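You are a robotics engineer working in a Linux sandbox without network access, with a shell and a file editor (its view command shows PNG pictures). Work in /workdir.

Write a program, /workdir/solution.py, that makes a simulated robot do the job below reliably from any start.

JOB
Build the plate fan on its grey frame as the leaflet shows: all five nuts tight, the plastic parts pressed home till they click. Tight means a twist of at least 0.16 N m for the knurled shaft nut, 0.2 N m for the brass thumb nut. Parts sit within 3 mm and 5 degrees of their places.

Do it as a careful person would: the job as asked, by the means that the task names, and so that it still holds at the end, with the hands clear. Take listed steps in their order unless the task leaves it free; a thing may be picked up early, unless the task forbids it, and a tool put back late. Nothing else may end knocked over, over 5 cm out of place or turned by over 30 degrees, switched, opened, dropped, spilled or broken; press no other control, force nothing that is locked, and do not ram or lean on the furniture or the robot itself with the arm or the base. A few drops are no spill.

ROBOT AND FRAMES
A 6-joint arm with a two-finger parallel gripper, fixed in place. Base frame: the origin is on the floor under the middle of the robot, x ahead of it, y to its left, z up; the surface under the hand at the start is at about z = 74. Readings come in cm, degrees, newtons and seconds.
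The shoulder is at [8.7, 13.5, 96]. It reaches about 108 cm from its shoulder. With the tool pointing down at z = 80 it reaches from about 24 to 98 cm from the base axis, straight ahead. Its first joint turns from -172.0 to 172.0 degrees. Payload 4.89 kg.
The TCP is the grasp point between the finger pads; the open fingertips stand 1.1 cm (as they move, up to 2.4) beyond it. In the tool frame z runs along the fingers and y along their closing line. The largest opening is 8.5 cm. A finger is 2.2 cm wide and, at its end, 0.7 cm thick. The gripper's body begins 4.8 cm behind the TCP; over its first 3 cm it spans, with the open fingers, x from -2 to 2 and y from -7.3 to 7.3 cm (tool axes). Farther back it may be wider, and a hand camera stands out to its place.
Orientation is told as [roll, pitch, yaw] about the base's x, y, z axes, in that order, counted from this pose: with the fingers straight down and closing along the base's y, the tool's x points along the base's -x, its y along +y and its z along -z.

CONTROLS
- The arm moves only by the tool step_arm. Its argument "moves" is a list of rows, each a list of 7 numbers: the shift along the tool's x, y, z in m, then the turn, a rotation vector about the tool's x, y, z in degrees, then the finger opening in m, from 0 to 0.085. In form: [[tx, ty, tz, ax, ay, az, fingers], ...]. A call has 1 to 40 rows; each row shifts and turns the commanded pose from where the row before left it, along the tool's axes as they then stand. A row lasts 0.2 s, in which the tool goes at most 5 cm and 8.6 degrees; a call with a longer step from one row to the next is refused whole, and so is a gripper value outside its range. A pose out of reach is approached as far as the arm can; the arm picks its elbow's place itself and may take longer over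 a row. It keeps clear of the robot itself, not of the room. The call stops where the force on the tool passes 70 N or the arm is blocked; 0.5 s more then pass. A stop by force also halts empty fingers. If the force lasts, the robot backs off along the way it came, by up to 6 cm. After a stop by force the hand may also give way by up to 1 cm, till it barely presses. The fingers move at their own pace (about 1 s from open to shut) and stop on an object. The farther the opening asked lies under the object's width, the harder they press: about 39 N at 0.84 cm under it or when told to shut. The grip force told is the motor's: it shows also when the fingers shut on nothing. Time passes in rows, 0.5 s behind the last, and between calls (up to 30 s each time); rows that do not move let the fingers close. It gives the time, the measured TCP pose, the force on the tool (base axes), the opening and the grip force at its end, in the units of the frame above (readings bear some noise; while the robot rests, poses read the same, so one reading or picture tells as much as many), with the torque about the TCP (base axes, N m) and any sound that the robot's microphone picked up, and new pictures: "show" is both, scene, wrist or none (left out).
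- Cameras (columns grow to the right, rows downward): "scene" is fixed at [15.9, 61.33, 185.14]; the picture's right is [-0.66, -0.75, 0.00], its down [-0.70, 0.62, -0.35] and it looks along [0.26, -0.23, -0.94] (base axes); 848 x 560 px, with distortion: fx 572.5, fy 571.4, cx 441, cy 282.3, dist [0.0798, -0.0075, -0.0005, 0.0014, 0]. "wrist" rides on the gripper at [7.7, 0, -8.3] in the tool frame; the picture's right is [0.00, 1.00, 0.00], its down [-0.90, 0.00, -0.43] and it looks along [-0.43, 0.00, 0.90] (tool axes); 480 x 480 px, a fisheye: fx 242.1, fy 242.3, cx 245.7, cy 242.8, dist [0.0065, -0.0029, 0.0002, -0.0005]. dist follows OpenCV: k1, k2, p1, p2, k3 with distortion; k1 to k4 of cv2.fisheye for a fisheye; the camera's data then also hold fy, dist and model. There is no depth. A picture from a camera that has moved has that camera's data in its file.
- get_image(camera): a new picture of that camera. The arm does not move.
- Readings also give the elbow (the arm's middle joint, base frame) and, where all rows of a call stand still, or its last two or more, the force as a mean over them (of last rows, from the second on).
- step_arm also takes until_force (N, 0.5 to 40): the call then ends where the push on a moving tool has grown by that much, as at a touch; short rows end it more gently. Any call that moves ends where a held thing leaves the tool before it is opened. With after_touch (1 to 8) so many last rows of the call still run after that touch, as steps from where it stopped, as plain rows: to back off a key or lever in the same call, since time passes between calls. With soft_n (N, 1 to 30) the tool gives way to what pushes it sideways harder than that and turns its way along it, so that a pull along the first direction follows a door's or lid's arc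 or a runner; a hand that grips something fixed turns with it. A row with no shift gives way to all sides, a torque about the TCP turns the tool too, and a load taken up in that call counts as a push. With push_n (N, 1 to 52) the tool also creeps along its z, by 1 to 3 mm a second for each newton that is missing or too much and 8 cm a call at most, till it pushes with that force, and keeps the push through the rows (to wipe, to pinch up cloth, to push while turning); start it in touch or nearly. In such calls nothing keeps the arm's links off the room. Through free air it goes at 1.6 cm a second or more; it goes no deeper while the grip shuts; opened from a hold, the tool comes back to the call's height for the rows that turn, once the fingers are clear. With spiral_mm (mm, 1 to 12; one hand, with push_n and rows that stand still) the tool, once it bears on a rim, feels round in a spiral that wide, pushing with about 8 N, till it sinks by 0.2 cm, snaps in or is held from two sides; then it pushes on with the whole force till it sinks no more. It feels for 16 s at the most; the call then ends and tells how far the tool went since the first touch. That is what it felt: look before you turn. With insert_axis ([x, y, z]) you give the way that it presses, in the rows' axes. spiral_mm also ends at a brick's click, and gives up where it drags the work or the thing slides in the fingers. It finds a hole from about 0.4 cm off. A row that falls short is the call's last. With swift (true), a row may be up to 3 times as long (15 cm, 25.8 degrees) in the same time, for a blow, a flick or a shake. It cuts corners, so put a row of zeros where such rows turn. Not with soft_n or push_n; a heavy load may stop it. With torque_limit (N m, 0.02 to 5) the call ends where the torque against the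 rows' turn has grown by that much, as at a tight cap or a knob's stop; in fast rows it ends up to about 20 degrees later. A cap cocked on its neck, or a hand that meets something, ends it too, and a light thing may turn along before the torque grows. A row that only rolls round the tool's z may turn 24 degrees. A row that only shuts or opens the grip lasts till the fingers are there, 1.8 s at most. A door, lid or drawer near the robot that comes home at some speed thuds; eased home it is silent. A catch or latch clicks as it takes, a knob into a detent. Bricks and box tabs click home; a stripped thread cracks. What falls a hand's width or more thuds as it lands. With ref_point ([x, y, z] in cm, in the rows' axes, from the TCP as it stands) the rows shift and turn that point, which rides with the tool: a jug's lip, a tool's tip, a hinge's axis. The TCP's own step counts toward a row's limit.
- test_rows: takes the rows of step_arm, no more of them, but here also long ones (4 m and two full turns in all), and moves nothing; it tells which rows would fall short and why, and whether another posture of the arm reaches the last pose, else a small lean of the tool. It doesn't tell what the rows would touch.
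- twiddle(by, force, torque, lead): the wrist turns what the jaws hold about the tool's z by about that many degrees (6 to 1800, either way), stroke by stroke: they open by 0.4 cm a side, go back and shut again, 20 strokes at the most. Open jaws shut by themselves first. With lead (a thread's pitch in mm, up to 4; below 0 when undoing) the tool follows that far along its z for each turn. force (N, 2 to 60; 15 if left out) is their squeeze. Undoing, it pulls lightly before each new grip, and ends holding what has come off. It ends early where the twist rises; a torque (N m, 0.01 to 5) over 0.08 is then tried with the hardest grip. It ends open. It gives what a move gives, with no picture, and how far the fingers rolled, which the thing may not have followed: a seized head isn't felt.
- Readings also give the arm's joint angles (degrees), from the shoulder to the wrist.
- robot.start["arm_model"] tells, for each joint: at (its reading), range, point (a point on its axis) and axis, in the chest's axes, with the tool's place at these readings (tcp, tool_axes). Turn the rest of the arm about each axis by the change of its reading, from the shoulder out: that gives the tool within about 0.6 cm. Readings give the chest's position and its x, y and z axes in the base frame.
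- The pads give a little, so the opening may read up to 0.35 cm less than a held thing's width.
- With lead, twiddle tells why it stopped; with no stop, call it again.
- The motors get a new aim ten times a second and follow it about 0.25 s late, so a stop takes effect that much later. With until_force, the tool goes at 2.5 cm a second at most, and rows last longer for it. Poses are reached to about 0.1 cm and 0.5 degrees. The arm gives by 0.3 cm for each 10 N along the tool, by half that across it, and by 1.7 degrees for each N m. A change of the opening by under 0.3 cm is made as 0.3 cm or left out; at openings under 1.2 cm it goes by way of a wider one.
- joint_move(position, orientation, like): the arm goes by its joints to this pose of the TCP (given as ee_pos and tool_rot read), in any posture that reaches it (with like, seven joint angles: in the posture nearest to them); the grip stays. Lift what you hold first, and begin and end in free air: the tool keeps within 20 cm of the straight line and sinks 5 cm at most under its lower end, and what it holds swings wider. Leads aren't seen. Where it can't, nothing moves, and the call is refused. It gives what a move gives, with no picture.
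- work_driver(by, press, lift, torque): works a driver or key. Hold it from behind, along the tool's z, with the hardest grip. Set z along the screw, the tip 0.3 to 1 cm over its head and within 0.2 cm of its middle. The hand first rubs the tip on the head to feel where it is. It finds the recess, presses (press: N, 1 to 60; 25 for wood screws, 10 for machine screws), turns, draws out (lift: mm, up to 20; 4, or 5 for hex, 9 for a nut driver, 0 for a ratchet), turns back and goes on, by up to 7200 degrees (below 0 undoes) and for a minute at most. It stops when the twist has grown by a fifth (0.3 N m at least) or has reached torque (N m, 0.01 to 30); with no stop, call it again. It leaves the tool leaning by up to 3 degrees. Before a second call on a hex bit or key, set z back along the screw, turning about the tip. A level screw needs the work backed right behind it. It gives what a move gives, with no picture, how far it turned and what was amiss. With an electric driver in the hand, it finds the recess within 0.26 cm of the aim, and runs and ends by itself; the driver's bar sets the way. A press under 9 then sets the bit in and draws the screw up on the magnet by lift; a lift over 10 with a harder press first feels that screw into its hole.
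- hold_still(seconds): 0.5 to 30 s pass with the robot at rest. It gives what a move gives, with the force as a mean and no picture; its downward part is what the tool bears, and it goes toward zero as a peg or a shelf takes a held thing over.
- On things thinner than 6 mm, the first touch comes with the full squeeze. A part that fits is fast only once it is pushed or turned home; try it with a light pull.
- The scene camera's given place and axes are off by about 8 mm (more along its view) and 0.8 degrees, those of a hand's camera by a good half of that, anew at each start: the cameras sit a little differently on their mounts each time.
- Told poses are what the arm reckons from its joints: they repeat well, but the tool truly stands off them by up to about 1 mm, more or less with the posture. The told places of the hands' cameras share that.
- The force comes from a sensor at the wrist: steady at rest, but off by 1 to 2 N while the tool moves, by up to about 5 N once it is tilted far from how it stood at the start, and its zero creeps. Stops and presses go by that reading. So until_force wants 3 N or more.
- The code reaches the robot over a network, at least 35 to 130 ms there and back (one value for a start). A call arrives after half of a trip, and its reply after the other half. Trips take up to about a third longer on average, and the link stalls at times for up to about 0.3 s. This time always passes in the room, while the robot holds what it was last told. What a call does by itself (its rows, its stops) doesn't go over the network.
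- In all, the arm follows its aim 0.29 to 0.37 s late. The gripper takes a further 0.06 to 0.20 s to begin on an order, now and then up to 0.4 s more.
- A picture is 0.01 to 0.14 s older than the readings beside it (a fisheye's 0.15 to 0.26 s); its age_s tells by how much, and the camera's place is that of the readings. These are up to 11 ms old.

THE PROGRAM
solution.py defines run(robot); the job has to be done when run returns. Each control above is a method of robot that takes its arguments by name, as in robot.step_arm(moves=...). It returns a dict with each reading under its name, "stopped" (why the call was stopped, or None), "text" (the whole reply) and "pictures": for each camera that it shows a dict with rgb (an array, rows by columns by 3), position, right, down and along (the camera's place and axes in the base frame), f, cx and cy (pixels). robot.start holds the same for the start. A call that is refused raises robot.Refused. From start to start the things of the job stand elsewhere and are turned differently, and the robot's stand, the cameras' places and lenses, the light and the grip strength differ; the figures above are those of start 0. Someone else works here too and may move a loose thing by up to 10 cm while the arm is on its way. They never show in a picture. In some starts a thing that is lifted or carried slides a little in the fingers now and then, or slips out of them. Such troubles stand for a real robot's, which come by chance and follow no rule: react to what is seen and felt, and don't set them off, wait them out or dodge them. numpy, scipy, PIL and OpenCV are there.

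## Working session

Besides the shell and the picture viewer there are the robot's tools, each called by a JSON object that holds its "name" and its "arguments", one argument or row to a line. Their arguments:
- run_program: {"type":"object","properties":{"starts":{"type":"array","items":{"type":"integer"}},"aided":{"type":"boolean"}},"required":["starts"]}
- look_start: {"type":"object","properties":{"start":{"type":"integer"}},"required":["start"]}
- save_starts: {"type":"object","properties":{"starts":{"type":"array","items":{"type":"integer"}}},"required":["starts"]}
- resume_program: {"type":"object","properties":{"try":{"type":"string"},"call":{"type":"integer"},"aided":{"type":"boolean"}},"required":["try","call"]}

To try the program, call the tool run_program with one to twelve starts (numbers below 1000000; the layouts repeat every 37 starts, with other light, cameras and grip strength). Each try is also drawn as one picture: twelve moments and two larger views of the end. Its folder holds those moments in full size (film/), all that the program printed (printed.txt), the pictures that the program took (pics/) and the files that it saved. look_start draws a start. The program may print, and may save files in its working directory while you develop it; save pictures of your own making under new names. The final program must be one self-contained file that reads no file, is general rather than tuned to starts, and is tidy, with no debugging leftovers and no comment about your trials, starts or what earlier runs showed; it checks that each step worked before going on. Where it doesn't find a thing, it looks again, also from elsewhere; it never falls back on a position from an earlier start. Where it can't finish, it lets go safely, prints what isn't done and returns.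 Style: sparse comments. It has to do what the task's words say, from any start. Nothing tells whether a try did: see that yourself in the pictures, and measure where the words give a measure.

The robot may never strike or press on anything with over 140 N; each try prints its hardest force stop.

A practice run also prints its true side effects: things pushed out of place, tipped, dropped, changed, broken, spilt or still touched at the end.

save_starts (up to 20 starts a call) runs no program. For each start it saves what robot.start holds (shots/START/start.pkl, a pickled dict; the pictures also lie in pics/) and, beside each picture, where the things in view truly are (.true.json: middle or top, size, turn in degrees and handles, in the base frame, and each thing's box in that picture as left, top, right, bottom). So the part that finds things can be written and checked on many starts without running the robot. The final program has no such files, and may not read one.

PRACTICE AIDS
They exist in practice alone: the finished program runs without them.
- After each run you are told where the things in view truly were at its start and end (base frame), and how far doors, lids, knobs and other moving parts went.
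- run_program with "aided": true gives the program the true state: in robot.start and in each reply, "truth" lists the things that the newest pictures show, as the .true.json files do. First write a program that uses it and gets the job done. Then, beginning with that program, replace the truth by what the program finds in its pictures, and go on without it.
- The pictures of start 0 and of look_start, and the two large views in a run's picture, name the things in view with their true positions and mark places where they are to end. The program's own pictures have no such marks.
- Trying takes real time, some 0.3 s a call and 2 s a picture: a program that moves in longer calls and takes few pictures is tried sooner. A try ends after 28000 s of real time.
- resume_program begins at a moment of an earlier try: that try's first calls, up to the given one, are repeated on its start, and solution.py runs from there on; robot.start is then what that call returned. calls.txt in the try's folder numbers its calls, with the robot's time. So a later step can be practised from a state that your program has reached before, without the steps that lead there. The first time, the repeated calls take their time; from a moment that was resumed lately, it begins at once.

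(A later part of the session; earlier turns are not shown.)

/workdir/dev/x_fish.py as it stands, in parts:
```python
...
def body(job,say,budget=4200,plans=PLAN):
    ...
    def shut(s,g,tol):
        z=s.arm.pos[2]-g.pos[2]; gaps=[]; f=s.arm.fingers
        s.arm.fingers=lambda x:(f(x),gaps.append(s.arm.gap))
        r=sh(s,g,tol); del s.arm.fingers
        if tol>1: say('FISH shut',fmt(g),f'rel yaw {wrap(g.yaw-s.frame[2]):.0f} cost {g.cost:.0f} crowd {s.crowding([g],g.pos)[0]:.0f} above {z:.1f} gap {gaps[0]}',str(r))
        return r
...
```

```bash
cd /workdir; for d in runs/024*; do echo == $d; grep -E "DROP|FALLEN|FISH|END|SLIP|DONE" $d/events.txt | awk '/DONE/{if(p)print substr($0,1,30); p=0; next}{p=1; print substr($0,1,140)}' | sed 's/\.\([0-9]\)0/.\1/g; s/FALLEN/F/; s/FISH shut/  shut/' ; done | head -150
```

```text
== runs/024_start185
76 DROP stator (0.71 -0.48 16.05)
88 F stator -> (0.0 0.0)stator~(5.2 5.6)2.38 tips 0.9 truth ((0.0 -0.0 1.8 0))
104   shut G((52.42 42.85 2.91) 90 12 5.31) rel yaw 180 cost 157 crowd 47 above 0.0 gap 5.07 True
122 F stator -> None truth ()
171 DONE stator@(0.0, 0.0) rea
205 DROP bearing (-0.97 -0.75 16.0)
217 F bearing -> (-5.1 -3.4)bearing~(2.97 3.25)1.04 tips 0.3 truth ((-4.9 -3.3 0.5 180))
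242 F bearing -> (-5.05 -3.35)bearing~(2.97 3.11)1.09 tips 0.3 truth ((-4.9 -3.3 0.5 180))
257   shut G((49.61 46.08 2.71) 120 -24 3.3) rel yaw -150 cost 119 crowd 199 above 0.3 gap 3.13 True
276 F bearing -> None truth ((-10.0 -16.0 0.5 180))
329 DONE bearing@(0.0, 0.0) re
364 DROP spacer (1.09 1.61 16.0)
375 F spacer -> (2.8 4.3)spacer~(1.84 1.84)1.34 tips 0.3 truth ((2.8 4.1 0.6 0))
394   shut G((55.98 39.64 2.73) 330 -12 2.06) rel yaw 60 cost 75 crowd 126 above 0.7 gap 0.0 False
407 F spacer -> (2.8 4.5)spacer~(1.8 2.0)1.26 tips 0.3 truth ((2.8 4.4 0.6 0))
423   shut G((56.97 39.19 2.79) 330 -24 2.09) rel yaw 60 cost 88 crowd 183 above -0.1 gap 1.87 True
441 F spacer -> None truth ()
492 DONE spacer@(0.0, 0.0) rea
533 DROP bearing (1.46 -1.13 16.0)
544 F bearing -> (5.6 -2.3)bearing~(3.0 3.6)0.98 tips 0.3 truth ((0.0 -0.0 3.7 180) (5.4 -2.4 0.5 180))
558   shut G((51.06 36.0 2.68) 330 24 3.6) rel yaw 60 cost 126 crowd 236 above 1.9 gap 1.29 False
572 F bearing -> (4.6 -2.6)bearing~(4.8 4.8)0.98 tips 0.7 truth ((-1.4 0.8 3.7 180) (4.2 -1.9 0.5 180))
597 F bearing -> (4.6 -2.6)bearing~(4.8 4.8)0.98 tips 0.7 truth ((-1.4 0.8 3.7 180) (4.2 -1.9 0.5 180))
627 F bearing -> (5.5 -2.6)bearing~(2.97 2.97)1.14 tips 0.3 truth ((5.5 -2.7 0.5 180) (-0.1 -0.1 3.7 180))
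657 F bearing -> (5.65 -2.55)bearing~(2.83 2.97)1.19 tips 0.3 truth ((0.1 -0.1 3.7 180) (5.7 -2.7 0.5 180))
684 F bearing -> (5.49 -2.5)bearing~(2.8 3.18)1.13 tips 0.3 truth ((0.1 -0.1 3.7 180) (5.7 -2.7 0.5 180))
710 F bearing -> (5.54 -2.52)bearing~(2.86 3.13)1.12 tips 0.3 truth ((0.1 -0.1 3.7 180) (5.7 -2.7 0.5 180))
736 F bearing -> (5.51 -2.41)bearing~(2.73 3.32)1.11 tips 0.3 truth ((5.7 -2.6 0.5 180) (0.1 -0.1 3.7 180))
977 END Failed('the bearing could not be picked up') 
== runs/024_start186
70 DROP stator (8.11 -4.65 16.01)
81 F stator -> (12.4 -12.2)stator~(4.0 4.4)3.66 tips 1.3 truth ((12.9 -12.4 1.2 0))
98   shut G((48.05 22.63 3.29) 10 0 4.32) rel yaw 96 cost 108 crowd 2 above 1.4 gap 2.0 False
111 F stator -> (12.4 -12.2)stator~(4.0 4.4)3.66 tips 1.3 truth ((12.9 -12.3 1.2 0))
126   shut G((48.13 22.64 3.24) 90 0 4.62) rel yaw 176 cost 115 crowd 3 above 0.1 gap 5.08 True
146 F stator -> None truth ()
181 DROP stator (3.0 0.07 16.09)
192 F stator -> (4.4 2.4)stator~(5.37 5.9)2.38 tips 0.5 truth ((4.3 2.8 1.6 171))
207   shut G((61.74 30.32 2.48) 60 -24 5.87) rel yaw 146 cost 183 crowd 184 above -0.1 gap 5.83 True
223 F stator -> (4.6 2.4)stator~(5.37 6.22)2.38 tips 0.5 truth ((4.2 2.9 1.6 171))
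239   shut G((62.99 32.08 2.15) 0 0 6.11) rel yaw 85 cost 165 crowd 299 above 0.6 gap 6.03 True
255 F stator -> (4.7 2.4)stator~(5.2 5.8)2.38 tips 0.9 truth ((4.7 2.2 1.7 172))
271   shut G((61.56 33.51 2.84) 290 -12 5.63) rel yaw 25 cost 165 crowd 142 above 0.1 gap 5.16 True
291 F stator -> None truth ()
335 DONE stator@(0.0, 0.0) rea
366 DROP bearing (-3.19 1.13 16.0)
377 F bearing -> (-4.56 1.88)bearing~(3.14 4.25)0.98 tips 0.3 truth ((-4.7 1.8 0.8 168) (-14.9 -8.2 0.5 0))
389   shut G((61.91 40.86 2.59) 70 -12 3.77) rel yaw 165 cost 118 crowd 136 above -0.0 gap 3.28 True
406 F bearing -> (-5.06 1.49)bearing~(3.02 4.16)0.98 tips 0.3 truth ((-4.9 1.4 0.9 165) (-14.8 -8.5 0.5 0))
423   shut G((62.23 41.94 2.7) 70 -24 3.41) rel yaw 165 cost 121 crowd 177 above 0.0 gap 3.28 True
442 F bearing -> (-13.7 -8.5)bearing~(1.4 2.2)3.2 tips 0.9 truth ((-14.7 -8.9 0.5 0) (-16.7 -5.0 0.5 180))
461   shut G((53.56 51.91 3.1) 300 0 2.12) rel yaw 36 cost 53 crowd 2 above 0.4 gap 0.0 False
472 F bearing -> (-13.7 -8.5)bearing~(1.4 2.2)3.2 tips 0.9 truth ((-14.6 -8.9 0.5 0) (-16.7 -4.9 0.5 180))
492   shut G((53.6 51.78 3.09) 270 0 2.31) rel yaw 6 cost 58 crowd 0 above 0.3 gap 0.0 False
503 F bearing -> (-13.7 -8.5)bearing~(1.4 2.6)2.76 tips 0.7 truth ((-14.7 -8.9 0.5 0) (-16.7 -5.0 0.5 180))
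521   shut G((53.31 52.17 3.08) 320 -12 1.99) rel yaw 56 cost 62 crowd 0 above 0.6 gap 0.0 False
532 F bearing -> (-13.7 -8.5)bearing~(1.4 2.6)2.76 tips 0.7 truth ((-14.7 -8.9 0.5 0) (-16.7 -5.0 0.5 180))
548   shut G((53.55 51.97 2.87) 240 0 2.55) rel yaw -24 cost 64 crowd 4 above 0.7 gap 0.2 False
559 F bearing -> (-13.7 -8.5)bearing~(1.4 2.6)2.76 tips 0.7 truth ((-14.7 -8.8 0.5 0) (-16.7 -5.0 0.5 180))
576   shut G((53.78 52.17 3.07) 40 12 2.24) rel yaw 136 cost 68 crowd 1 above 0.7 gap 0.0 False
587 F bearing -> (-13.7 -8.5)bearing~(1.4 2.6)2.76 tips 0.7 truth ((-14.7 -8.8 0.5 0) (-16.7 -5.0 0.5 180))
602   shut G((52.98 52.11 3.15) 340 -24 1.75) rel yaw 76 cost 68 crowd 3 above 0.7 gap 0.0 False
651 DONE bearing@(0.0, 0.0) re
683 DROP spacer (-0.77 -7.36 16.01)
694 F spacer -> (-2.8 -3.1)spacer~(1.84 2.12)1.16 tips 0.3 truth ((-2.9 -3.2 0.6 180))
707   shut G((57.68 40.61 2.73) 310 12 1.95) rel yaw 46 cost 73 crowd 87 above 0.2 gap 1.88 True
728 F spacer -> None truth ()
775 DONE spacer@(0.0, 0.0) rea
864 DROP rotor (4.45 -0.97 18.69)
877 F rotor -> (4.4 -0.3)rotor~(5.8 6.4)5.88 tips 3.7 truth ((4.5 -0.5 4.7 74))
893   shut G((59.89 33.47 5.38) 80 0 5.99) rel yaw 176 cost 162 crowd 13 above -0.1 gap 6.03 True
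909 F rotor -> (4.4 -0.3)rotor~(5.8 6.4)5.88 tips 3.9 truth ((4.4 -0.5 4.7 74))
923   shut G((59.79 33.04 5.77) 80 12 5.97) rel yaw 176 cost 161 crowd 22 above 0.2 gap 6.03 True
941 F rotor -> None truth ()
1178 END Failed('the rotor could not be picked up') 
== runs/024_start187
124 DROP bearing (-2.5 -2.6 16.0)
136 F bearing -> (-5.15 -3.35)bearing~(2.97 3.11)1.09 tips 0.3 truth ((-5.1 -3.4 0.5 0) (-13.1 -17.3 0.5 0))
158 F bearing -> (-5.1 -3.3)bearing~(2.83 3.11)1.14 tips 0.3 truth ((-5.1 -3.3 0.5 0) (-13.2 -17.2 0.5 0))
177   shut G((52.39 38.61 2.72) 300 24 3.21) rel yaw 29 cost 116 crowd 198 above 0.6 gap 0.76 False
189 F bearing -> (-5.4 -3.1)bearing~(2.97 2.97)1.14 tips 0.3 truth ((-5.4 -3.1 0.5 0) (-13.2 -17.2 0.5 0))
220 F bearing -> (-5.4 -3.1)bearing~(2.97 2.97)1.14 tips 0.3 truth ((-5.4 -3.2 0.5 0) (-13.2 -17.2 0.5 0))
251 F bearing -> (-5.32 -3.08)bearing~(2.83 3.11)1.14 tips 0.3 truth ((-5.4 -3.2 0.5 0) (-13.2 -17.3 0.5 0))
269   shut G((52.48 39.01 2.65) 300 12 3.23) rel yaw 29 cost 105 crowd 268 above 0.7 gap 0.81 False
281 F bearing -> (-5.35 -3.05)bearing~(2.83 2.97)1.19 tips 0.3 truth ((-5.4 -3.2 0.5 0) (-13.2 -17.3 0.5 0))
295   shut G((52.64 38.77 2.72) 300 24 3.23) rel yaw 29 cost 237 crowd 149 above 0.6 gap 0.85 False
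306 F bearing -> (-5.45 -2.93)bearing~(2.88 3.05)1.14 tips 0.3 truth ((-5.5 -3.1 0.5 0) (-13.1 -17.3 0.5 0))
338 F bearing -> (-5.45 -2.85)bearing~(2.69 3.11)1.2 tips 0.3 truth ((-13.2 -17.2 0.5 0) (-5.5 -3.1 0.5 0))
402 DONE bearing@(0.0, 0.0) re
535 DROP spacer (-2.39 -5.56 16.01)
546 F spacer -> (-2.7 -5.0)spacer~(1.6 1.8)1.57 tips 0.3 truth ((-2.7 -5.1 1.0 90))
572 F spacer -> (-2.8 -5.1)spacer~(1.4 2.0)1.61 tips 0.3 truth ((-2.7 -5.1 1.0 90))
587   shut G((50.31 36.99 2.73) 330 12 2.02) rel yaw 59 cost 63 crowd 244 above 1.1 gap 0.0 False
598 F spacer -> (-2.6 -5.4)spacer~(1.6 2.0)1.41 tips 0.3 truth ((-2.6 -5.3 0.9 90))
626 F spacer -> (-2.6 -5.4)spacer~(1.6 2.0)1.41 tips 0.3 truth ((-2.6 -5.3 0.9 90))
640   shut G((49.78 37.0 2.55) 340 0 2.11) rel yaw 69 cost 53 crowd 350 above 1.6 gap 0.0 False
651 F spacer -> (-2.91 -5.47)spacer~(1.58 2.02)1.41 tips 0.3 truth ((-2.9 -5.4 1.0 90))
675 F spacer -> (-3.01 -5.44)spacer~(1.72 2.05)1.28 tips 0.3 truth ((-2.9 -5.4 1.0 90))
705 F spacer -> (-2.9 -5.5)spacer~(1.8 1.8)1.39 tips 0.3 truth ((-2.9 -5.4 1.0 90))
729 F spacer -> (-3.0 -5.5)spacer~(1.84 2.12)1.16 tips 0.3 truth ((-2.9 -5.4 1.0 90))
912 END Failed('the spacer could not be picked up') 
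== runs/024_start188
244 DROP rotor (1.06 -0.56 18.75)
255 F rotor -> (2.75 -1.27)rotor~(5.3 5.59)6.2 tips 6.3 truth ((2.3 -1.0 6.7 43))
267   shut G((54.9 37.61 8.1) 70 0 5.39) rel yaw 166 cost 135 crowd 0 above -0.1 gap 6.04 True
274 SLIP False rotor tcp (77.2 14.19 7.58) src (54.65 37.63 149.95) [([78.0, 13.4, 78.1], 38)]
286 F rotor -> None truth ()
320 DROP rotor (2.24 2.17 18.74)
331 F rotor -> (3.4 3.1)rotor~(6.08 6.36)5.68 tips 4.1 truth ((2.9 2.8 6.4 36))
343   shut G((58.53 37.04 5.65) 310 0 6.48) rel yaw 46 cost 174 crowd 17 above 0.3 gap 6.12 True
361 F rotor -> None truth ()
399 DROP rotor (-0.44 0.65 18.62)
410 F rotor -> (-0.61 1.15)rotor~(4.41 5.24)6.2 tips 7.5 truth ((-0.4 0.9 6.6 21))
422   shut G((57.39 40.69 9.47) 20 0 4.49) rel yaw 116 cost 112 crowd 0 above -0.2 gap 4.16 True
442 F rotor -> None truth ()
489 DONE rotor@(0.0, 0.0) real
519 DROP shaft nut (1.74 -2.94 16.0)
530 F shaft nut -> (2.25 -5.05)shaft nut~(2.55 2.69)1.72 tips 0.3 truth ((2.3 -5.1 0.7 180))
546   shut G((51.72 38.79 2.68) 20 12 2.88) rel yaw 116 cost 96 crowd 186 above 0.3 gap 1.64 False
557 F shaft nut -> (2.35 -5.15)shaft nut~(2.55 2.69)1.72 tips 0.3 truth ()
583 F shaft nut -> (2.3 -5.2)shaft nut~(2.69 2.69)1.63 tips 0.3 truth ()
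598   shut G((51.31 38.68 2.49) 20 0 2.97) rel yaw 116 cost 86 crowd 343 above 1.0 gap 1.64 False
609 F shaft nut -> (2.3 -5.2)shaft nut~(2.69 2.69)1.63 tips 0.3 truth ()
623   shut G((51.57 38.73 2.68) 20 12 2.88) rel yaw 116 cost 216 crowd 211 above 0.6 gap 1.64 False
634 F shaft nut -> (2.4 -5.3)shaft nut~(2.69 2.69)1.63 tips 0.3 truth ((2.3 -5.3 0.7 180))
660 F shaft nut -> (2.53 -5.45)shaft nut~(2.72 2.77)1.56 tips 0.3 truth ((2.3 -5.3 0.7 180))
683 F shaft nut -> (2.3 -5.3)shaft nut~(2.6 2.6)1.74 tips 0.3 truth ((2.3 -5.3 0.7 180))
707 F shaft nut -> (2.4 -5.2)shaft nut~(2.55 2.83)1.63 tips 0.3 truth ((2.3 -5.3 0.7 180))
912 END Failed('the shaft nut could not be picked up') 
== runs/024_start189
329 DROP shaft nut (-1.44 -1.35 16.0)
341 F shaft nut -> (-1.09 -6.24)shaft nut~(2.43 2.49)1.94 tips 0.7 truth ((-1.3 -6.2 1.1 43))
364 F shaft nut -> (-1.2 -6.2)shaft nut~(2.4 2.4)2.04 tips 0.5 truth ((-1.3 -6.2 1.1 43))
387 F shaft nut -> (-1.12 -6.15)shaft nut~(2.05 2.57)2.23 tips 0.7 truth ((-1.3 -6.2 1.1 43))
400   shut G((65.64 40.17 3.05) 350 -12 2.6) rel yaw -100 cost 89 crowd 219 above 0.2 gap 1.77 True
416 F shaft nut -> (-1.33 -6.22)shaft nut~(1.89 2.04)2.8 tips 1.5 truth ((-1.5 -6.3 1.3 90))
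430   shut G((65.7 39.97 3.88) 350 -12 2.0) rel yaw -100 cost 194 crowd 102 above -0.1 gap 1.5 True
448 F shaft nut -> None truth ((3.7 15.4 1.4 90))
499 DROP shaft nut (2.32 7.26 16.0)
510 F shaft nut -> (-3.0 4.8)shaft nut~(2.8 2.8)1.5 tips 0.3 truth ((-2.9 4.7 0.8 0))
526   shut G((56.24 38.64 2.68) 30 12 2.85) rel yaw -60 cost 95 crowd 190 above 0.6 gap 2.72 True
541 F shaft nut -> (-1.2 6.7)shaft nut~(1.84 2.69)2.38 tips 1.5 truth ((-1.8 6.5 1.5 101))
554   shut G((54.99 40.15 3.9) 10 24 2.83) rel yaw -80 cost 107 crowd 128 above 0.0 gap 1.05 False
565 F shaft nut -> (-1.05 6.45)shaft nut~(2.27 2.52)2.05 tips 0.7 truth ((-1.3 6.4 1.3 90))
593 F shaft nut -> (-1.05 6.75)shaft nut~(2.4 2.55)1.92 tips 0.7 truth ((-1.3 6.4 1.3 90))
621 F shaft nut -> (-1.0 6.4)shaft nut~(2.4 2.4)2.04 tips 0.7 truth ((-1.3 6.4 1.3 90))
645 F shaft nut -> (-1.05 6.47)shaft nut~(2.27 2.47)2.09 tips 0.7 truth ((-1.3 6.4 1.3 90))
671 F shaft nut -> (-0.91 6.34)shaft nut~(2.59 2.59)1.75 tips 0.5 truth ((-1.3 6.4 1.3 90))
687   shut G((53.19 40.74 2.66) 310 0 2.79) rel yaw -140 cost 82 crowd 250 above 0.4 gap 1.97 True
```

```bash
cd /workdir; for d in runs/024*; do echo == $d; grep -E "DROP|FALLEN|FISH|END|SLIP|DONE" $d/events.txt | awk '/DONE/{if(p)print substr($0,1,20); p=0; next}{p=1; print substr($0,1,140)}' | sed 's/\.\([0-9]\)0/.\1/g; s/FALLEN/F/; s/FISH shut G(([^)]*) [-0-9]*/  shut/; s/~([^)]*)[0-9.]*//; s/rel yaw/y/' ; done | tail -n +151 | cut -c1-110
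```

```text
702 F shaft nut -> (-8.8 -13.4)shaft nut tips 5.9 truth ((-2.2 6.3 1.3 90))
716   shut 24 2.26) y -11 cost 81 crowd 115 above -0.0 gap 0.0 False
887 END Failed('the shaft nut could not be picked up') 
== runs/024_start190
312 DROP impeller (9.7 1.08 17.58)
325 F impeller -> (14.25 2.01)impeller tips 4.6 truth ((13.7 1.7 4.1 30))
340   shut 36.64 5.15) y 21 cost 7 crowd 0 above -0.1 gap 5.2 True
359 F impeller -> None truth ()
385 DROP impeller (8.66 2.57 17.58)
396 F impeller -> (16.58 3.07)impeller tips 3.4 truth ((16.4 3.1 2.7 11))
414   shut 14.79 5.15) y 16 cost 1 crowd 0 above -0.1 gap 5.2 True
432 F impeller -> None truth ()
475 DONE impeller@(0
507 DROP nose cap (5.58 -1.64 16.0)
521 F nose cap -> (5.2 -1.1)nose cap tips 5.3 truth ((5.2 -1.2 6.2 10))
537   shut 0 5.81) y 171 cost 157 crowd 7 above -0.2 gap 5.29 True
557 F nose cap -> None truth ((19.7 12.8 1.0 0))
612 DROP nose cap (3.08 0.62 16.0)
623 F nose cap -> (4.8 2.1)nose cap tips 5.3 truth ((4.9 2.1 6.2 13))
637   shut 0 5.67) y -159 cost 154 crowd 7 above -0.1 gap 5.17 True
655 F nose cap -> (5.02 1.96)nose cap tips 5.1 truth ((4.9 2.0 6.2 8))
670   shut 12 5.79) y -159 cost 169 crowd 6 above -0.0 gap 5.17 True
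687 F nose cap -> (4.97 1.89)nose cap tips 5.3 truth ((4.9 1.9 6.2 6))
700   shut 24 5.63) y -159 cost 165 crowd 16 above 0.0 gap 5.17 True
718 F nose cap -> None truth ((19.7 13.2 1.0 0))
765 DONE nose cap@(0
799 DROP terminal block (12.56 -2.53 16.32)
811 F terminal block -> (13.9 10.1)terminal block tips 1.1 truth ((15.1 10.8 0.9 90))
828   shut 0 1.21) y 61 cost 30 crowd 2 above 1.2 gap 0.0 False
841 F terminal block -> (13.9 10.1)terminal block tips 1.1 truth ((15.2 10.8 0.9 90))
857   shut 0 1.51) y -179 cost 38 crowd 0 above 1.2 gap 0.0 False
868 F terminal block -> (13.9 10.1)terminal block tips 1.1 truth ((15.2 10.8 0.9 90))
882   shut 0 1.51) y -149 cost 38 crowd 0 above 1.1 gap 0.0 False
894 F terminal block -> (13.9 10.2)terminal block tips 1.1 truth ((15.2 10.9 0.9 90))
909   shut 12 1.15) y 81 cost 41 crowd 0 above 1.2 gap 0.0 False
920 F terminal block -> (13.9 10.2)terminal block tips 1.1 truth ((15.2 10.9 0.9 90))
934   shut 0 1.69) y 151 cost 42 crowd 7 above 1.1 gap 0.0 False
945 F terminal block -> (13.9 10.2)terminal block tips 1.1 truth ((15.2 10.9 0.9 90))
962   shut -12 1.42) y -129 cost 47 crowd 0 above 1.1 gap 0.0 False
973 F terminal block -> (13.9 10.2)terminal block tips 1.1 truth ((15.2 10.9 0.9 90))
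987   shut -12 1.47) y 131 cost 49 crowd 3 above 1.1 gap 0.0 False
998 F terminal block -> (13.9 10.2)terminal block tips 1.1 truth ((15.2 10.9 0.9 90))
1013   shut 24 1.15) y 81 cost 53 crowd 0 above 1.2 gap 0.0 False
1099 DONE terminal b
1132 DROP capacitor (6.04 1.73 16.49)
1145 F capacitor -> (6.56 -1.48)capacitor tips 5.3 truth ((6.5 -1.7 6.4 91))
1160   shut 12 3.74) y 41 cost 105 crowd 23 above 0.1 gap 2.6 True
1176 F capacitor -> (6.55 -1.95)capacitor tips 5.3 truth ((6.3 -2.2 6.4 98))
1188   shut 24 3.52) y 40 cost 112 crowd 13 above 0.1 gap 2.6 True
1206 F capacitor -> (8.7 -13.6)capacitor tips 0.3 truth ()
1226   shut 0 1.81) y 120 cost 45 crowd 3 above 1.5 gap 0.0 False
1237 F capacitor -> (8.7 -13.6)capacitor tips 0.3 truth ()
1254   shut 0 2.3) y 90 cost 57 crowd 1 above 0.4 gap 2.4 True
1272 F capacitor -> None truth ()
1362 DONE capacitor@
1395 DROP cover (16.08 0.99 16.86)
1406 F cover -> None truth ()
1776 END Failed('the cover could not be picked up') 
== runs/024_start191
381 DROP nose cap (6.54 0.17 16.01)
392 F nose cap -> (6.4 -0.3)nose cap tips 5.5 truth ((6.3 -0.3 6.5 5))
407   shut 0 5.63) y 132 cost 153 crowd 3 above -0.0 gap 5.16 True
426 F nose cap -> None truth ()
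473 DONE nose cap@(0
505 DROP terminal block (13.44 -2.11 16.4)
518 F terminal block -> (18.7 0.0)terminal block tips 0.3 truth ((19.1 0.0 0.9 90))
529   shut 0 2.86) y 152 cost 71 crowd 5 above -0.1 gap 2.19 True
550 F terminal block -> None truth ((24.1 0.3 0.9 90))
621 DROP terminal block (16.04 -0.47 16.32)
632 F terminal block -> (14.4 2.4)terminal block tips 1.3 truth ((14.8 2.3 2.4 90))
648   shut 0 3.57) y 12 cost 89 crowd 77 above 0.5 gap 3.51 True
667 F terminal block -> None truth ((25.1 1.3 0.9 90))
816 DONE terminal bl
845 DROP capacitor (11.18 -0.97 16.41)
858 F capacitor -> (17.29 -6.85)capacitor tips 0.3 truth ((17.1 -6.8 1.0 90))
871   shut 0 2.88) y 102 cost 72 crowd 0 above -0.1 gap 2.59 True
892 F capacitor -> None truth ((24.1 0.2 1.0 90))
1028 DROP capacitor (15.07 2.29 16.39)
1039 F capacitor -> None truth ()
1253 DONE capacitor@
1282 DROP cover (15.87 1.92 16.98)
1293 F cover -> (18.6 -4.9)cover tips 2.9 truth ((21.8 -4.6 1.9 180))
1310   shut 0 2.98) y 92 cost 75 crowd 2 above -0.0 gap 0.68 False
1321 F cover -> (18.7 -4.5)cover tips 4.7 truth ()
1338   shut -12 2.74) y 92 cost 81 crowd 0 above 0.1 gap 0.32 False
1349 F cover -> (18.7 -4.5)cover tips 4.7 truth ()
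1367   shut -24 2.74) y 92 cost 93 crowd 0 above 0.0 gap 0.49 False
1378 F cover -> (18.8 -4.5)cover tips 4.9 truth ()
1396   shut 0 4.05) y 122 cost 101 crowd 0 above -0.0 gap 1.67 False
1409 F cover -> (18.8 -4.5)cover tips 4.7 truth ()
1427   shut 0 4.2) y 62 cost 105 crowd 1 above -0.2 gap 1.89 False
1439 F cover -> (18.8 -4.5)cover tips 4.9 truth ()
1461   shut 12 4.05) y 122 cost 113 crowd 0 above 0.0 gap 1.67 False
1473 F cover -> (18.7 -4.6)cover tips 4.9 truth ()
1491   shut -12 4.37) y 62 cost 121 crowd 0 above 0.1 gap 2.08 False
1502 F cover -> (18.7 -4.7)cover tips 4.5 truth ()
1523   shut 24 4.2) y 122 cost 129 crowd 0 above 0.1 gap 1.89 False
1891 END Failed('the cover could not be picked up') 
== runs/024_start192
112 SLIP False bearing tcp (20.04 64.19 16.01) src (19.98 64.27 0.0) [([20.1, 64.2, 74.5], 0), ([33.0, 53.1, 7
125 F bearing -> None truth ((-6.9 -15.3 0.5 0))
157 SLIP False bearing tcp (20.07 64.19 15.97) src (20.06 64.25 0.0) [([18.5, 63.9, 74.5], 0), ([33.0, 53.1, 7
168 F bearing -> None truth ((-6.9 -15.3 0.5 0))
211 DONE bearing@(0.
525 DROP terminal block (12.87 -2.81 16.32)
536 F terminal block -> None truth ((11.4 -16.9 1.5 90))
684 DONE terminal bl
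714 DROP capacitor (-0.27 -1.37 16.41)
726 F capacitor -> None truth ((-8.9 -18.9 1.0 90))
842 DONE capacitor@(
873 DROP cover (14.45 -0.64 16.88)
884 F cover -> None truth ()
912 END Failed('the cover lies out of reach') 
== runs/024_start193
585 DROP sleeve (8.82 6.54 16.85)
597 F sleeve -> (12.4 5.3)sleeve tips 0.3 truth ((12.5 6.0 0.8 90))
621 F sleeve -> (12.6 5.4)sleeve tips 0.3 truth ((12.5 6.0 0.8 90))
636   shut 0 3.71) y 101 cost 93 crowd 238 above 0.9 gap 3.74 True
655 F sleeve -> None truth ((10.7 -17.9 0.8 90))
732 DROP sleeve (7.89 8.35 16.91)
745 F sleeve -> (6.43 11.67)sleeve tips 0.3 truth ((6.3 11.8 0.8 90))
760   shut -12 2.02) y -119 cost 74 crowd 15 above -0.0 gap 1.55 True
780 F sleeve -> None truth ((10.2 -17.8 0.8 90))
844 DONE sleeve@(8.0
885 DROP sleeve (-8.17 -4.93 16.91)
896 F sleeve -> (-13.0 -4.7)sleeve tips 0.3 truth ((8.0 8.1 7.4 0) (10.2 -17.7 0.8 90) (-13.2 -4.5 0.8 90))
911   shut 0 1.69) y -8 cost 42 crowd 6 above 0.0 gap 1.55 True
916 SLIP False sleeve tcp (53.09 17.9 16.43) src (45.05 27.95 178.5) [([67.9, 14.3, 74.8], 90), ([66.4, 40.2, 
927 F sleeve -> None truth ((8.0 8.1 7.4 0) (10.2 -17.8 0.8 90))
967 DONE sleeve@(-8.
1045 DROP sleeve (8.76 -10.95 16.87)
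1058 F sleeve -> None truth ((8.0 8.1 7.4 0) (15.6 -12.7 0.8 90) (-7.9 -8.0 7.4 0))
1167 DONE sleeve@(8.
1287 END Failed('no sleeve was found') 
== runs/024_start194
677 DROP cover (15.75 1.33 16.91)
688 F cover -> None truth ()
696 END Failed('the cover lies out of reach') 
== runs/024_start195
719 SLIP False sleeve tcp (44.62 58.56 9.05) src (34.55 86.95 0.0) [([40.6, 29.1, 81.4], 0), ([56.5, 29.6, 81.
731 F sleeve -> None truth ((8.0 -7.9 7.4 0) (8.0 8.1 7.4 0) (-8.0 -8.0 7.4 0))
769 DONE sleeve@(-8.
823 SLIP False guard tcp (57.53 10.33 19.24) src (57.45 10.37 6.84) [([40.6, 29.1, 81.4], 0), ([56.5, 29.6, 81
835 F guard -> None truth ()
853 DROP guard (2.53 -8.18 19.36)
864 F guard -> (2.93 -12.2)guard tips 8.0 truth ((3.3 -10.7 7.3 38))
877   shut -28.62 3.6) y 73 cost 0 crowd 0 above 0.1 gap 3.6 True
897 F guard -> None truth ()
922 DROP guard (3.02 -10.81 19.29)
933 F guard -> (4.32 -13.26)guard tips 7.7 truth ((4.5 -11.9 7.0 35))
946   shut -29.0 3.6) y 69 cost 4 crowd 0 above 0.1 gap 3.6 True
964 F guard -> None truth ()
986 DROP guard (0.8 -3.11 19.38)
997 F guard -> (1.95 -2.93)guard tips 10.6 truth ((2.2 -3.3 9.1 9))
1010   shut -9.78 3.6) y -57 cost 0 crowd 0 above 0.1 gap 3.57 True
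1025 F guard -> (1.68 -3.2)guard tips 10.6 truth ((2.0 -3.4 9.0 9))
1038   shut -8.8 3.6) y -47 cost 1 crowd 0 above -0.0 gap 3.6 True
1058 F guard -> None truth ()
1091 DONE guard@(0.0
1121 DROP thumb nut (6.36 10.24 16.0)
1132 F thumb nut -> (6.49 11.15)thumb nut tips 0.3 truth ()
1149   shut -12 2.12) y -92 cost 77 crowd 8 above -0.1 gap 2.4 True
1168 F thumb nut -> None truth ()
1265 DONE thumb nut@
== runs/024_start196
62 SLIP False stator tcp (31.53 48.6 16.11) src (31.56 48.65 0.0) [([31.6, 48.6, 75.2], 0)]
74 F stator -> None truth ()
121 DONE stator@(0.0
842 DROP guard (6.42 2.62 19.34)
853 F guard -> (8.96 2.7)guard tips 10.9 truth ((8.3 3.1 9.5 19))
865   shut -9.18 3.6) y 115 cost 2 crowd 0 above 0.5 gap 1.45 False
879 F guard -> (9.9 3.33)guard tips 10.8 truth ((9.3 3.6 9.4 18))
894   shut -8.07 3.6) y 105 cost 0 crowd 0 above 0.6 gap 1.39 False
905 F guard -> (15.47 4.72)guard tips 7.7 truth ((14.1 4.3 7.0 35))
917   shut -28.34 3.6) y -165 cost 5 crowd 3 above 0.1 gap 3.6 True
935 F guard -> None truth ()
954 SLIP False guard tcp (64.11 20.07 19.39) src (64.13 20.1 7.39) [([59.1, 60.0, 81.4], 0), ([59.0, 44.0, 81.
967 F guard -> None truth ()
997 DONE guard@(0.0,
1064 DROP thumb nut (-0.36 -1.88 16.05)
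1075 F thumb nut -> (-0.4 -3.2)thumb nut tips 10.0 truth ()
1089   shut 0 2.5) y 90 cost 63 crowd 33 above 0.0 gap 2.49 True
1107 F thumb nut -> None truth ()
1158 DROP thumb nut (11.13 7.58 16.01)
1169 F thumb nut -> (11.2 7.0)thumb nut tips 0.3 truth ()
1182   shut 24 2.71) y 40 cost 104 crowd 33 above 0.2 gap 2.44 True
1202 F thumb nut -> None truth ()
1306 DONE thumb nut@
1369 DROP thumb nut (-10.02 -9.02 16.03)
1380 F thumb nut -> (-12.2 -8.6)thumb nut tips 0.3 truth ()
1392   shut -12 2.43) y 10 cost 73 crowd 1 above -0.0 gap 2.41 True
1412 F thumb nut -> None truth ()
1456 DONE thumb nut@
1490 SLIP False thumb nut tcp (47.18 90.95 15.97) src (47.12 91.72 0.0) []
1501 F thumb nut -> None truth ()
1555 DROP thumb nut (4.57 -8.59 16.01)
1568 F thumb nut -> None truth ()
1606 SLIP False thumb nut tcp (32.88 43.23 15.97) src (34.02 43.27 180.0) []
1617 F thumb nut -> None truth ()
1617 END Failed('TEST OVER') 
```

```bash
cd /workdir/runs; show(){ awk -v a=$2 -v b=$3 '$1=="#"{if($2>=a&&$2<=b)print; next} $1>=a&&$1<=b' 024_start$1/log.txt | grep -v "get_\|test" | cut -c1-${4:-190}; }; show 190 634 643; show 186 205 211; show 195 1008 1013; echo; for s in 186:941 ; do awk -v a=${s#*:} '$1>=a' 024_start${s%:*}/events.txt | grep -v "fit_frame\|is_bare" | head -40 | cut -c1-170; done
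```

```text
634 step 4  p[53.56, 37.38, 21.0] r[0.2, 0.3, 110.1] F[-1.4, 0.4, 0.5] M[-0.09, -0.17, 0.02] g6.83/0.0 | joints allow a turn about the tool's z of: [260.0, -90.0]
635 step 40 {'until_force': 4} p[53.51, 37.29, 9.01] r[0.2, 0.3, 110.1] F[-1.4, 0.3, 0.5] M[-0.08, -0.17, 0.03] g6.83/0.2 | joints allow a turn about the tool's z of: [260.0, -90.0]
636 step 7 {'until_force': 4} p[53.46, 37.34, 6.93] r[0.2, 0.3, 110.1] F[-1.2, -0.4, 1.5] M[0.03, -0.21, 0.02] g6.89/0.6 | joints allow a turn about the tool's z of: [260.0, -90.0]
637 step 1  p[53.54, 37.31, 7.32] r[0.1, 0.2, 110.2] F[-1.6, -1.6, 7.2] M[-0.01, -0.05, 0.04] g5.17/36.9 | joints allow a turn about the tool's z of: [260.0, -90.0]
# 637 FISH shut G((53.54 37.36 7.05) 110 0 5.67) rel yaw -159 cost 154 crowd 7 above -0.1 gap 5.17 True
639 step 38 {'until_force': 8} p[53.53, 37.35, 19.83] r[0.2, 0.3, 110.1] F[-2.0, -0.4, -0.5] M[0.03, -0.26, -0.03] g5.17/36.8 | joints allow a turn about the tool's z of: [260.0, -90.0]
640 step 40 {'until_force': 12} p[53.54, 37.3, 7.85] r[0.2, 0.3, 110.1] F[-1.8, -0.1, 0.7] M[-0.02, -0.22, 0.03] g5.17/36.8 | joints allow a turn about the tool's z of: [260.0, -90.0]
641 step 3 {'until_force': 12} p[53.56, 37.31, 7.32] r[0.0, 0.3, 110.1] F[-1.4, -1.5, 9.1] M[-0.03, -0.19, 0.04] g5.17/36.4 | joints allow a turn about the tool's z of: [260.0, -90.0]
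642 step 1  p[53.57, 37.31, 7.34] r[0.1, 0.3, 110.1] F[-1.9, -0.1, 1.0] M[-0.03, -0.24, 0.01] g6.24/0.1 | joints allow a turn about the tool's z of: [260.0, -90.0]
643 step 6  p[53.5, 37.3, 15.55] r[0.1, 0.3, 110.1] F[-1.6, -0.5, 0.2] M[0.02, -0.21, -0.01] g6.24/0.1 | joints allow a turn about the tool's z of: [260.0, -90.0]
205 step 40 {'until_force': 4} p[61.75, 30.31, 9.2] r[0.1, -24.0, 60.3] F[0.3, -0.6, -0.3] M[0.11, 0.03, 0.03] g7.16/0.1 | joints allow a turn about the tool's z of: [220.0, -120.0]
206 step 22 {'until_force': 4} p[61.69, 30.44, 2.37] r[0.1, -24.0, 60.3] F[0.7, -0.4, -1.1] M[0.12, 0.05, 0.05] g7.16/0.0 | joints allow a turn about the tool's z of: [220.0, -120.0]
207 step 1  p[61.78, 30.27, 2.71] r[0.5, -23.8, 59.7] F[2.6, -3.8, 4.1] M[0.24, 0.45, -0.08] g5.83/43.1 | joints allow a turn about the tool's z of: [220.0, -120.0]
# 207 FISH shut G((61.74 30.32 2.48) 60 -24 5.87) rel yaw 146 cost 183 crowd 184 above -0.1 gap 5.83 True
209 step 38 {'until_force': 8} p[61.72, 30.46, 2.75] r[0.7, -23.7, 59.9] F[2.2, 1.3, -1.7] M[0.1, 0.21, 0.03] g5.8/42.5 | joints allow a turn about the tool's z of: [220.0, -120.0] | stopped
210 step 1 {'until_force': 12} p[61.72, 30.45, 2.75] r[0.7, -24.0, 59.9] F[0.8, 0.3, 4.1] M[0.11, 0.41, 0.06] g5.77/43.2 | joints allow a turn about the tool's z of: [220.0, -120.0]
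211 step 1  p[61.72, 30.44, 2.75] r[0.7, -23.9, 59.9] F[1.0, -0.4, -0.4] M[0.11, 0.11, 0.06] g6.87/0.0 | joints allow a turn about the tool's z of: [220.0, -120.0]
1008 step 4  p[50.29, 34.6, 20.97] r[-0.3, -10.0, -55.1] F[-0.5, 0.3, -1.1] M[-0.11, -0.09, 0.0] g5.67/0.1 | joints allow a turn about the tool's z of: [90.0, -250.0]
1009 step 27 {'until_force': 4} p[50.28, 34.65, 13.0] r[-0.3, -10.0, -55.1] F[-0.5, -0.2, -0.9] M[-0.02, -0.09, 0.01] g5.67/0.1 | joints allow a turn about the tool's z of: [90.0, -250.0]
1010 step 1  p[50.28, 34.65, 13.01] r[-0.3, -10.0, -55.1] F[-0.5, -0.1, -0.7] M[-0.05, -0.05, 0.02] g3.57/34.9 | joints allow a turn about the tool's z of: [90.0, -250.0]
# 1010 FISH shut G((50.25 34.63 12.91) 305 -9.78 3.60) rel yaw -57 cost 0 crowd 0 above 0.1 gap 3.57 True
1012 step 38 {'until_force': 8} p[50.26, 34.64, 17.71] r[-0.3, -10.0, -55.1] F[-0.2, 0.3, -1.3] M[-0.1, -0.05, -0.02] g1.23/0.1 | joints allow a turn about the tool's z of: [90.0, -250.0] | 
1013 step 17 {'until_force': 12} p[50.31, 34.72, 13.96] r[0.1, -10.0, -55.2] F[-0.7, 0.2, 0.6] M[-0.03, -0.1, 0.0] g1.23/0.1 | joints allow a turn about the tool's z of: [90.0, -250.0] | sto

941 FALLEN rotor -> None truth ()
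941 fish rotor view -> None 
947 locate rotor -> (rotor~(6.17 6.79)5.68 (75.26 -2.12 135.00)) 
948 plan_roll rotor~(6.17 6.79)5.68 (75.26 -2.12 135.00) -> G((75.06 -1.92 3.38) 315.00 -30 6.79) 
951 plan_set_down rotor~(6.17 6.79)5.68 (75.26 -2.12 135.00) G((75.06 -1.92 3.38) 315.00 -30 6.79) True -> G((64.13 -22.49 3.37) 26.08 60 6.79) 
960 close_on G((75.06 -1.92 3.38) 315.00 -30 6.79) 0.80 -> False 
960 grasp rotor~(6.17 6.79)5.68 (75.26 -2.12 135.00) G((75.06 -1.92 3.38) 315.00 -30 6.79) -> False gap 8.35 yaw -45 tilt -30 
966 locate rotor -> (rotor~(6.17 6.75)5.68 (76.24 -1.76 146.31)) 
967 plan_roll rotor~(6.17 6.75)5.68 (76.24 -1.76 146.31) -> G((76.00 -1.59 3.39) 326.31 -30 6.75) 
970 plan_set_down rotor~(6.17 6.75)5.68 (76.24 -1.76 146.31) G((76.00 -1.59 3.39) 326.31 -30 6.75) True -> G((64.14 -22.48 3.37) 26.08 60 6.75) 
981 close_on G((76.00 -1.59 3.39) 326.31 -30 6.75) 0.80 -> False 
981 grasp rotor~(6.17 6.75)5.68 (76.24 -1.76 146.31) G((76.00 -1.59 3.39) 326.31 -30 6.75) -> False gap 8.35 yaw -33 tilt -30 
987 locate rotor -> (rotor~(6.21 6.71)5.68 (76.98 -1.25 158.96)) 
988 plan_roll rotor~(6.21 6.71)5.68 (76.98 -1.25 158.96) -> G((76.71 -1.15 3.40) 338.96 -30 6.71) 
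991 plan_set_down rotor~(6.21 6.71)5.68 (76.98 -1.25 158.96) G((76.71 -1.15 3.40) 338.96 -30 6.71) True -> G((65.00 -7.15 3.40) -49.57 60 6.71) 
1000 close_on G((76.71 -1.15 3.40) 338.96 -30 6.71) 0.80 -> False 
1000 grasp rotor~(6.21 6.71)5.68 (76.98 -1.25 158.96) G((76.71 -1.15 3.40) 338.96 -30 6.71) -> False gap 8.35 yaw -21 tilt -30 
1003 locate rotor -> (rotor~(5.79 6.73)5.68 (78.01 -0.76 170.22)) 
1004 plan_roll rotor~(5.79 6.73)5.68 (78.01 -0.76 170.22) -> G((77.72 -0.71 3.40) 350.22 -30 6.73) 
1007 plan_set_down rotor~(5.79 6.73)5.68 (78.01 -0.76 170.22) G((77.72 -0.71 3.40) 350.22 -30 6.73) True -> G((65.00 -7.15 3.19) -49.57 60 6.73) 
1014 close_on G((77.72 -0.71 3.40) 350.22 -30 6.73) 0.80 -> False 
1014 grasp rotor~(5.79 6.73)5.68 (78.01 -0.76 170.22) G((77.72 -0.71 3.40) 350.22 -30 6.73) -> False gap 8.32 yaw -9 tilt -30 
1017 locate rotor -> (rotor~(5.60 6.56)5.94 (78.49 0.12 180.00)) 
1018 plan_roll rotor~(5.60 6.56)5.94 (78.49 0.12 180.00) -> G((78.18 0.12 3.57) 360.00 -30 6.56) 
1021 plan_set_down rotor~(5.60 6.56)5.94 (78.49 0.12 180.00) G((78.18 0.12 3.57) 360.00 -30 6.56) True -> G((65.03 -7.18 3.12) -49.57 60 6.56) 
1032 close_on G((78.18 0.12 3.57) 360.00 -30 6.56) 0.80 -> False 
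1032 grasp rotor~(5.60 6.56)5.94 (78.49 0.12 180.00) G((78.18 0.12 3.57) 360.00 -30 6.56) -> False gap 8.24 yaw 0 tilt -30 
1035 locate rotor -> (rotor~(5.48 6.69)5.95 (78.88 1.25 12.99)) 
1036 plan_roll rotor~(5.48 6.69)5.95 (78.88 1.25 12.99) -> G((78.59 1.19 3.54) 12.99 -30 6.69) 
1039 plan_set_down rotor~(5.48 6.69)5.95 (78.88 1.25 12.99) G((78.59 1.19 3.54) 12.99 -30 6.69) True -> G((65.11 -7.05 3.04) -34.57 60 6.69) 
1050 close_on G((78.59 1.19 3.54) 12.99 -30 6.69) 0.80 -> False 
1050 grasp rotor~(5.48 6.69)5.95 (78.88 1.25 12.99) G((78.59 1.19 3.54) 12.99 -30 6.69) -> False gap 8.32 yaw 13 tilt -30 
1053 locate rotor -> (rotor~(5.54 6.70)5.88 (78.93 2.23 21.80)) 
1054 plan_roll rotor~(5.54 6.70)5.88 (78.93 2.23 21.80) -> G((78.66 2.12 3.51) 21.80 -30 6.70) 
1057 plan_set_down rotor~(5.54 6.70)5.88 (78.93 2.23 21.80) G((78.66 2.12 3.51) 21.80 -30 6.70) True -> G((65.10 -7.05 3.07) -34.57 60 6.70) 
1065 close_on G((78.66 2.12 3.51) 21.80 -30 6.70) 0.80 -> False 
1065 grasp rotor~(5.54 6.70)5.88 (78.93 2.23 21.80) G((78.66 2.12 3.51) 21.80 -30 6.70) -> False gap 8.35 yaw 22 tilt -30 
1068 locate rotor -> (rotor~(5.75 6.72)5.68 (78.93 3.20 30.96)) 
1069 plan_roll rotor~(5.75 6.72)5.68 (78.93 3.20 30.96) -> G((78.68 3.05 3.40) 30.96 -30 6.72) 
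1072 plan_set_down rotor~(5.75 6.72)5.68 (78.93 3.20 30.96) G((78.68 3.05 3.40) 30.96 -30 6.72) True -> G((65.00 -7.15 3.17) -49.57 60 6.72) 
```

```bash
cd /workdir/runs; for s in 190:1406:26 191:1523:22 192:884:12 194:688:10; do IFS=: read a b c <<< $s; echo == $a; awk -v a=$b '$1>=a' 024_start$a/events.txt | grep -v "fit_frame\|is_bare" | head -$c | sed 's/\.\([0-9]\)0/.\1/g' | cut -c1-150; done
```

```text
== 190
1406 FALLEN cover -> None truth ()
1406 fish cover view -> None 
1422 fit_part cover d(0.26 0.04 3.71) 0.39
1423 plan_grasp cover (73.5 65.0 75.71) -> G((73.09 65.1 4.18) 165.71 25 5.4) 
1423 stands cover (73.5 65.0 75.71) view -> True 
1423 locate cover -> (cover (73.5 65.0 75.71)) 
1424 plan_grasp cover (73.5 65.0 75.71) -> G((73.09 65.1 4.18) 165.71 25 5.4) 
1427 plan_set_down cover (73.5 65.0 75.71) G((73.09 65.1 4.18) 165.71 25 5.4) False -> G((66.64 21.3 4.18) 7.42 25 5.4) 
1430 grasp cover (73.5 65.0 75.71) G((73.09 65.1 4.18) 165.71 25 5.4) -> False gap 7.04 yaw 166 tilt 25 
1433 fit_part cover d(0.19 -0.07 3.48) 0.34
1456 survey 16 36 -> None 
1458 fit_part cover d(-0.29 -0.06 0.33) 0.46
1459 plan_grasp cover (53.09 15.32 72.33) -> G((53.09 15.32 3.9) 342.33 0 5.4) 
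1468 feel_top cover -0.5 -> 1.58 
1468 stands cover (53.09 15.32 72.33) view -> False 
1468 locate cover -> (cover~(9.05 4.62)3.88 (53.59 15.75 161.97)) 
1469 plan_roll cover~(9.05 4.62)3.88 (53.59 15.75 161.97) -> G((53.09 15.91 2.9) 341.97 -30 4.62) 
1473 plan_set_down cover~(9.05 4.62)3.88 (53.59 15.75 161.97) G((53.09 15.91 2.9) 341.97 -30 4.62) True -> G((67.73 12.06 5.04) 58.07 60 4.62) 
1483 close_on G((53.09 15.91 2.9) 341.97 -30 4.62) 0.8 -> True 
1485 grasp cover~(9.05 4.62)3.88 (53.59 15.75 161.97) G((53.09 15.91 2.9) 341.97 -30 4.62) -> True gap 4.44 yaw -18 tilt -30 (0.88 -0.0 2.85)
1491 put_down G((67.73 12.06 5.04) 58.07 60 4.62) -> True 
1493 fit_part cover d(0.0 0.0 0.0) 0.0
1493 locate cover -> (cover~(7.21 5.23)4.3 (65.99 12.96 46.51)) 
1494 plan_roll cover~(7.21 5.23)4.3 (65.99 12.96 46.51) -> G((65.66 12.62 3.01) 46.51 -30 5.23) 
1498 plan_set_down cover~(7.21 5.23)4.3 (65.99 12.96 46.51) G((65.66 12.62 3.01) 46.51 -30 5.23) True -> G((70.5 27.06 4.07) 71.18 60 5.23) 
1504 close_on G((65.66 12.62 3.01) 46.51 -30 5.23) 0.8 -> False 
== 191
1523 FISH shut G((46.87 -28.02 6.76) 340 24 4.2) rel yaw 122 cost 129 crowd 0 above 0.1 gap 1.89 False
1523 fish cover view -> None 
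1534 fit_part cover d(0.1 -0.06 -1.06) 0.36
1535 plan_grasp cover (67.69 -58.87 134.94) -> G((67.69 -58.87 3.9) 224.94 0 5.4) 
1541 feel_top cover -0.5 -> 3.69 
1541 stands cover (67.69 -58.87 134.94) view -> False 
1545 locate cover -> (cover~(8.36 5.85)3.85 (43.92 -29.72 48.99)) 
1545 plan_roll cover~(8.36 5.85)3.85 (43.92 -29.72 48.99) -> None 
1546 plan_grasp cover~(8.36 5.85)3.85 (43.92 -29.72 48.99) -> G((43.92 -29.72 2.38) 228.99 0 5.85) 
1548 plan_roll cover~(8.36 5.85)3.85 (50.49 -43.57 -236.75) -> G((50.27 -43.23 2.68) -56.75 -30 5.85) 
1550 plan_set_down cover~(8.36 5.85)3.85 (43.92 -29.72 48.99) G((43.92 -29.72 2.38) 228.99 0 5.85) False -> G((50.49 -43.57 2.38) -56.75 0 5.85) 
1557 close_on G((43.92 -29.72 2.38) 228.99 0 5.85) 0.8 -> True 
1559 grasp cover~(8.36 5.85)3.85 (43.92 -29.72 48.99) G((43.92 -29.72 2.38) 228.99 0 5.85) -> True gap 5.43 yaw -131 tilt 0 (-0.04 -0.0 2.35)
1566 put_down G((50.49 -43.57 2.38) -56.75 0 5.85) -> True 
1568 locate cover -> (cover~(8.4 5.85)3.85 (50.54 -43.67 123.23)) 
1569 plan_roll cover~(8.4 5.85)3.85 (50.54 -43.67 123.23) -> G((50.32 -43.33 2.68) 303.23 -30 5.85) 
1573 plan_set_down cover~(8.4 5.85)3.85 (50.54 -43.67 123.23) G((50.32 -43.33 2.68) 303.23 -30 5.85) True -> G((38.55 -51.32 4.6) -85.09 60 5.85) 
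1583 close_on G((50.32 -43.33 2.68) 303.23 -30 5.85) 0.8 -> True 
1585 grasp cover~(8.4 5.85)3.85 (50.54 -43.67 123.23) G((50.32 -43.33 2.68) 303.23 -30 5.85) -> True gap 5.43 yaw -57 tilt -30 (0.81 -0.0 2.61)
1591 put_down G((38.55 -51.32 4.6) -85.09 60 5.85) -> True 
1593 fit_part cover d(-0.07 -0.31 -0.96) 0.46
1594 plan_grasp cover (38.07 -50.97 95.04) -> G((38.07 -50.97 3.9) 365.04 0 5.4) 
== 192
884 FALLEN cover -> None truth ()
884 fish cover view -> None 
895 fit_part cover d(0.21 0.03 2.3) 0.34
899 fit_part cover d(0.08 0.21 0.15) 0.44
900 plan_grasp cover (90.75 63.13 136.15) -> G((90.26 62.62 4.09) 226.15 45 5.4) 
900 stands cover (90.75 63.13 136.15) view -> True 
900 locate cover -> (cover (90.75 63.13 136.15)) 
901 plan_grasp cover (90.75 63.13 136.15) -> G((90.26 62.62 4.09) 226.15 45 5.4) 
904 plan_set_down cover (90.75 63.13 136.15) G((90.26 62.62 4.09) 226.15 45 5.4) False -> G((73.19 20.48 4.09) -38.54 45 5.4) 
907 grasp cover (90.75 63.13 136.15) G((90.26 62.62 4.09) 226.15 45 5.4) -> False gap 7.04 yaw -134 tilt 45 
912 fit_part cover d(0.18 0.33 0.31) 0.47
912 plan_grasp cover (91.13 63.56 136.31) RAISED Failed('the cover lies out of reach')
== 194
688 FALLEN cover -> None truth ()
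688 fish cover view -> None 
696 fit_part cover d(-0.09 -0.13 0.91) 0.44
696 plan_grasp cover (86.59 68.52 120.91) RAISED Failed('the cover lies out of reach')
696 stands cover (86.59 68.52 120.91) view RAISED Failed('the cover lies out of reach')
696 locate cover RAISED Failed('the cover lies out of reach')
696 END Failed('the cover lies out of reach') 
```

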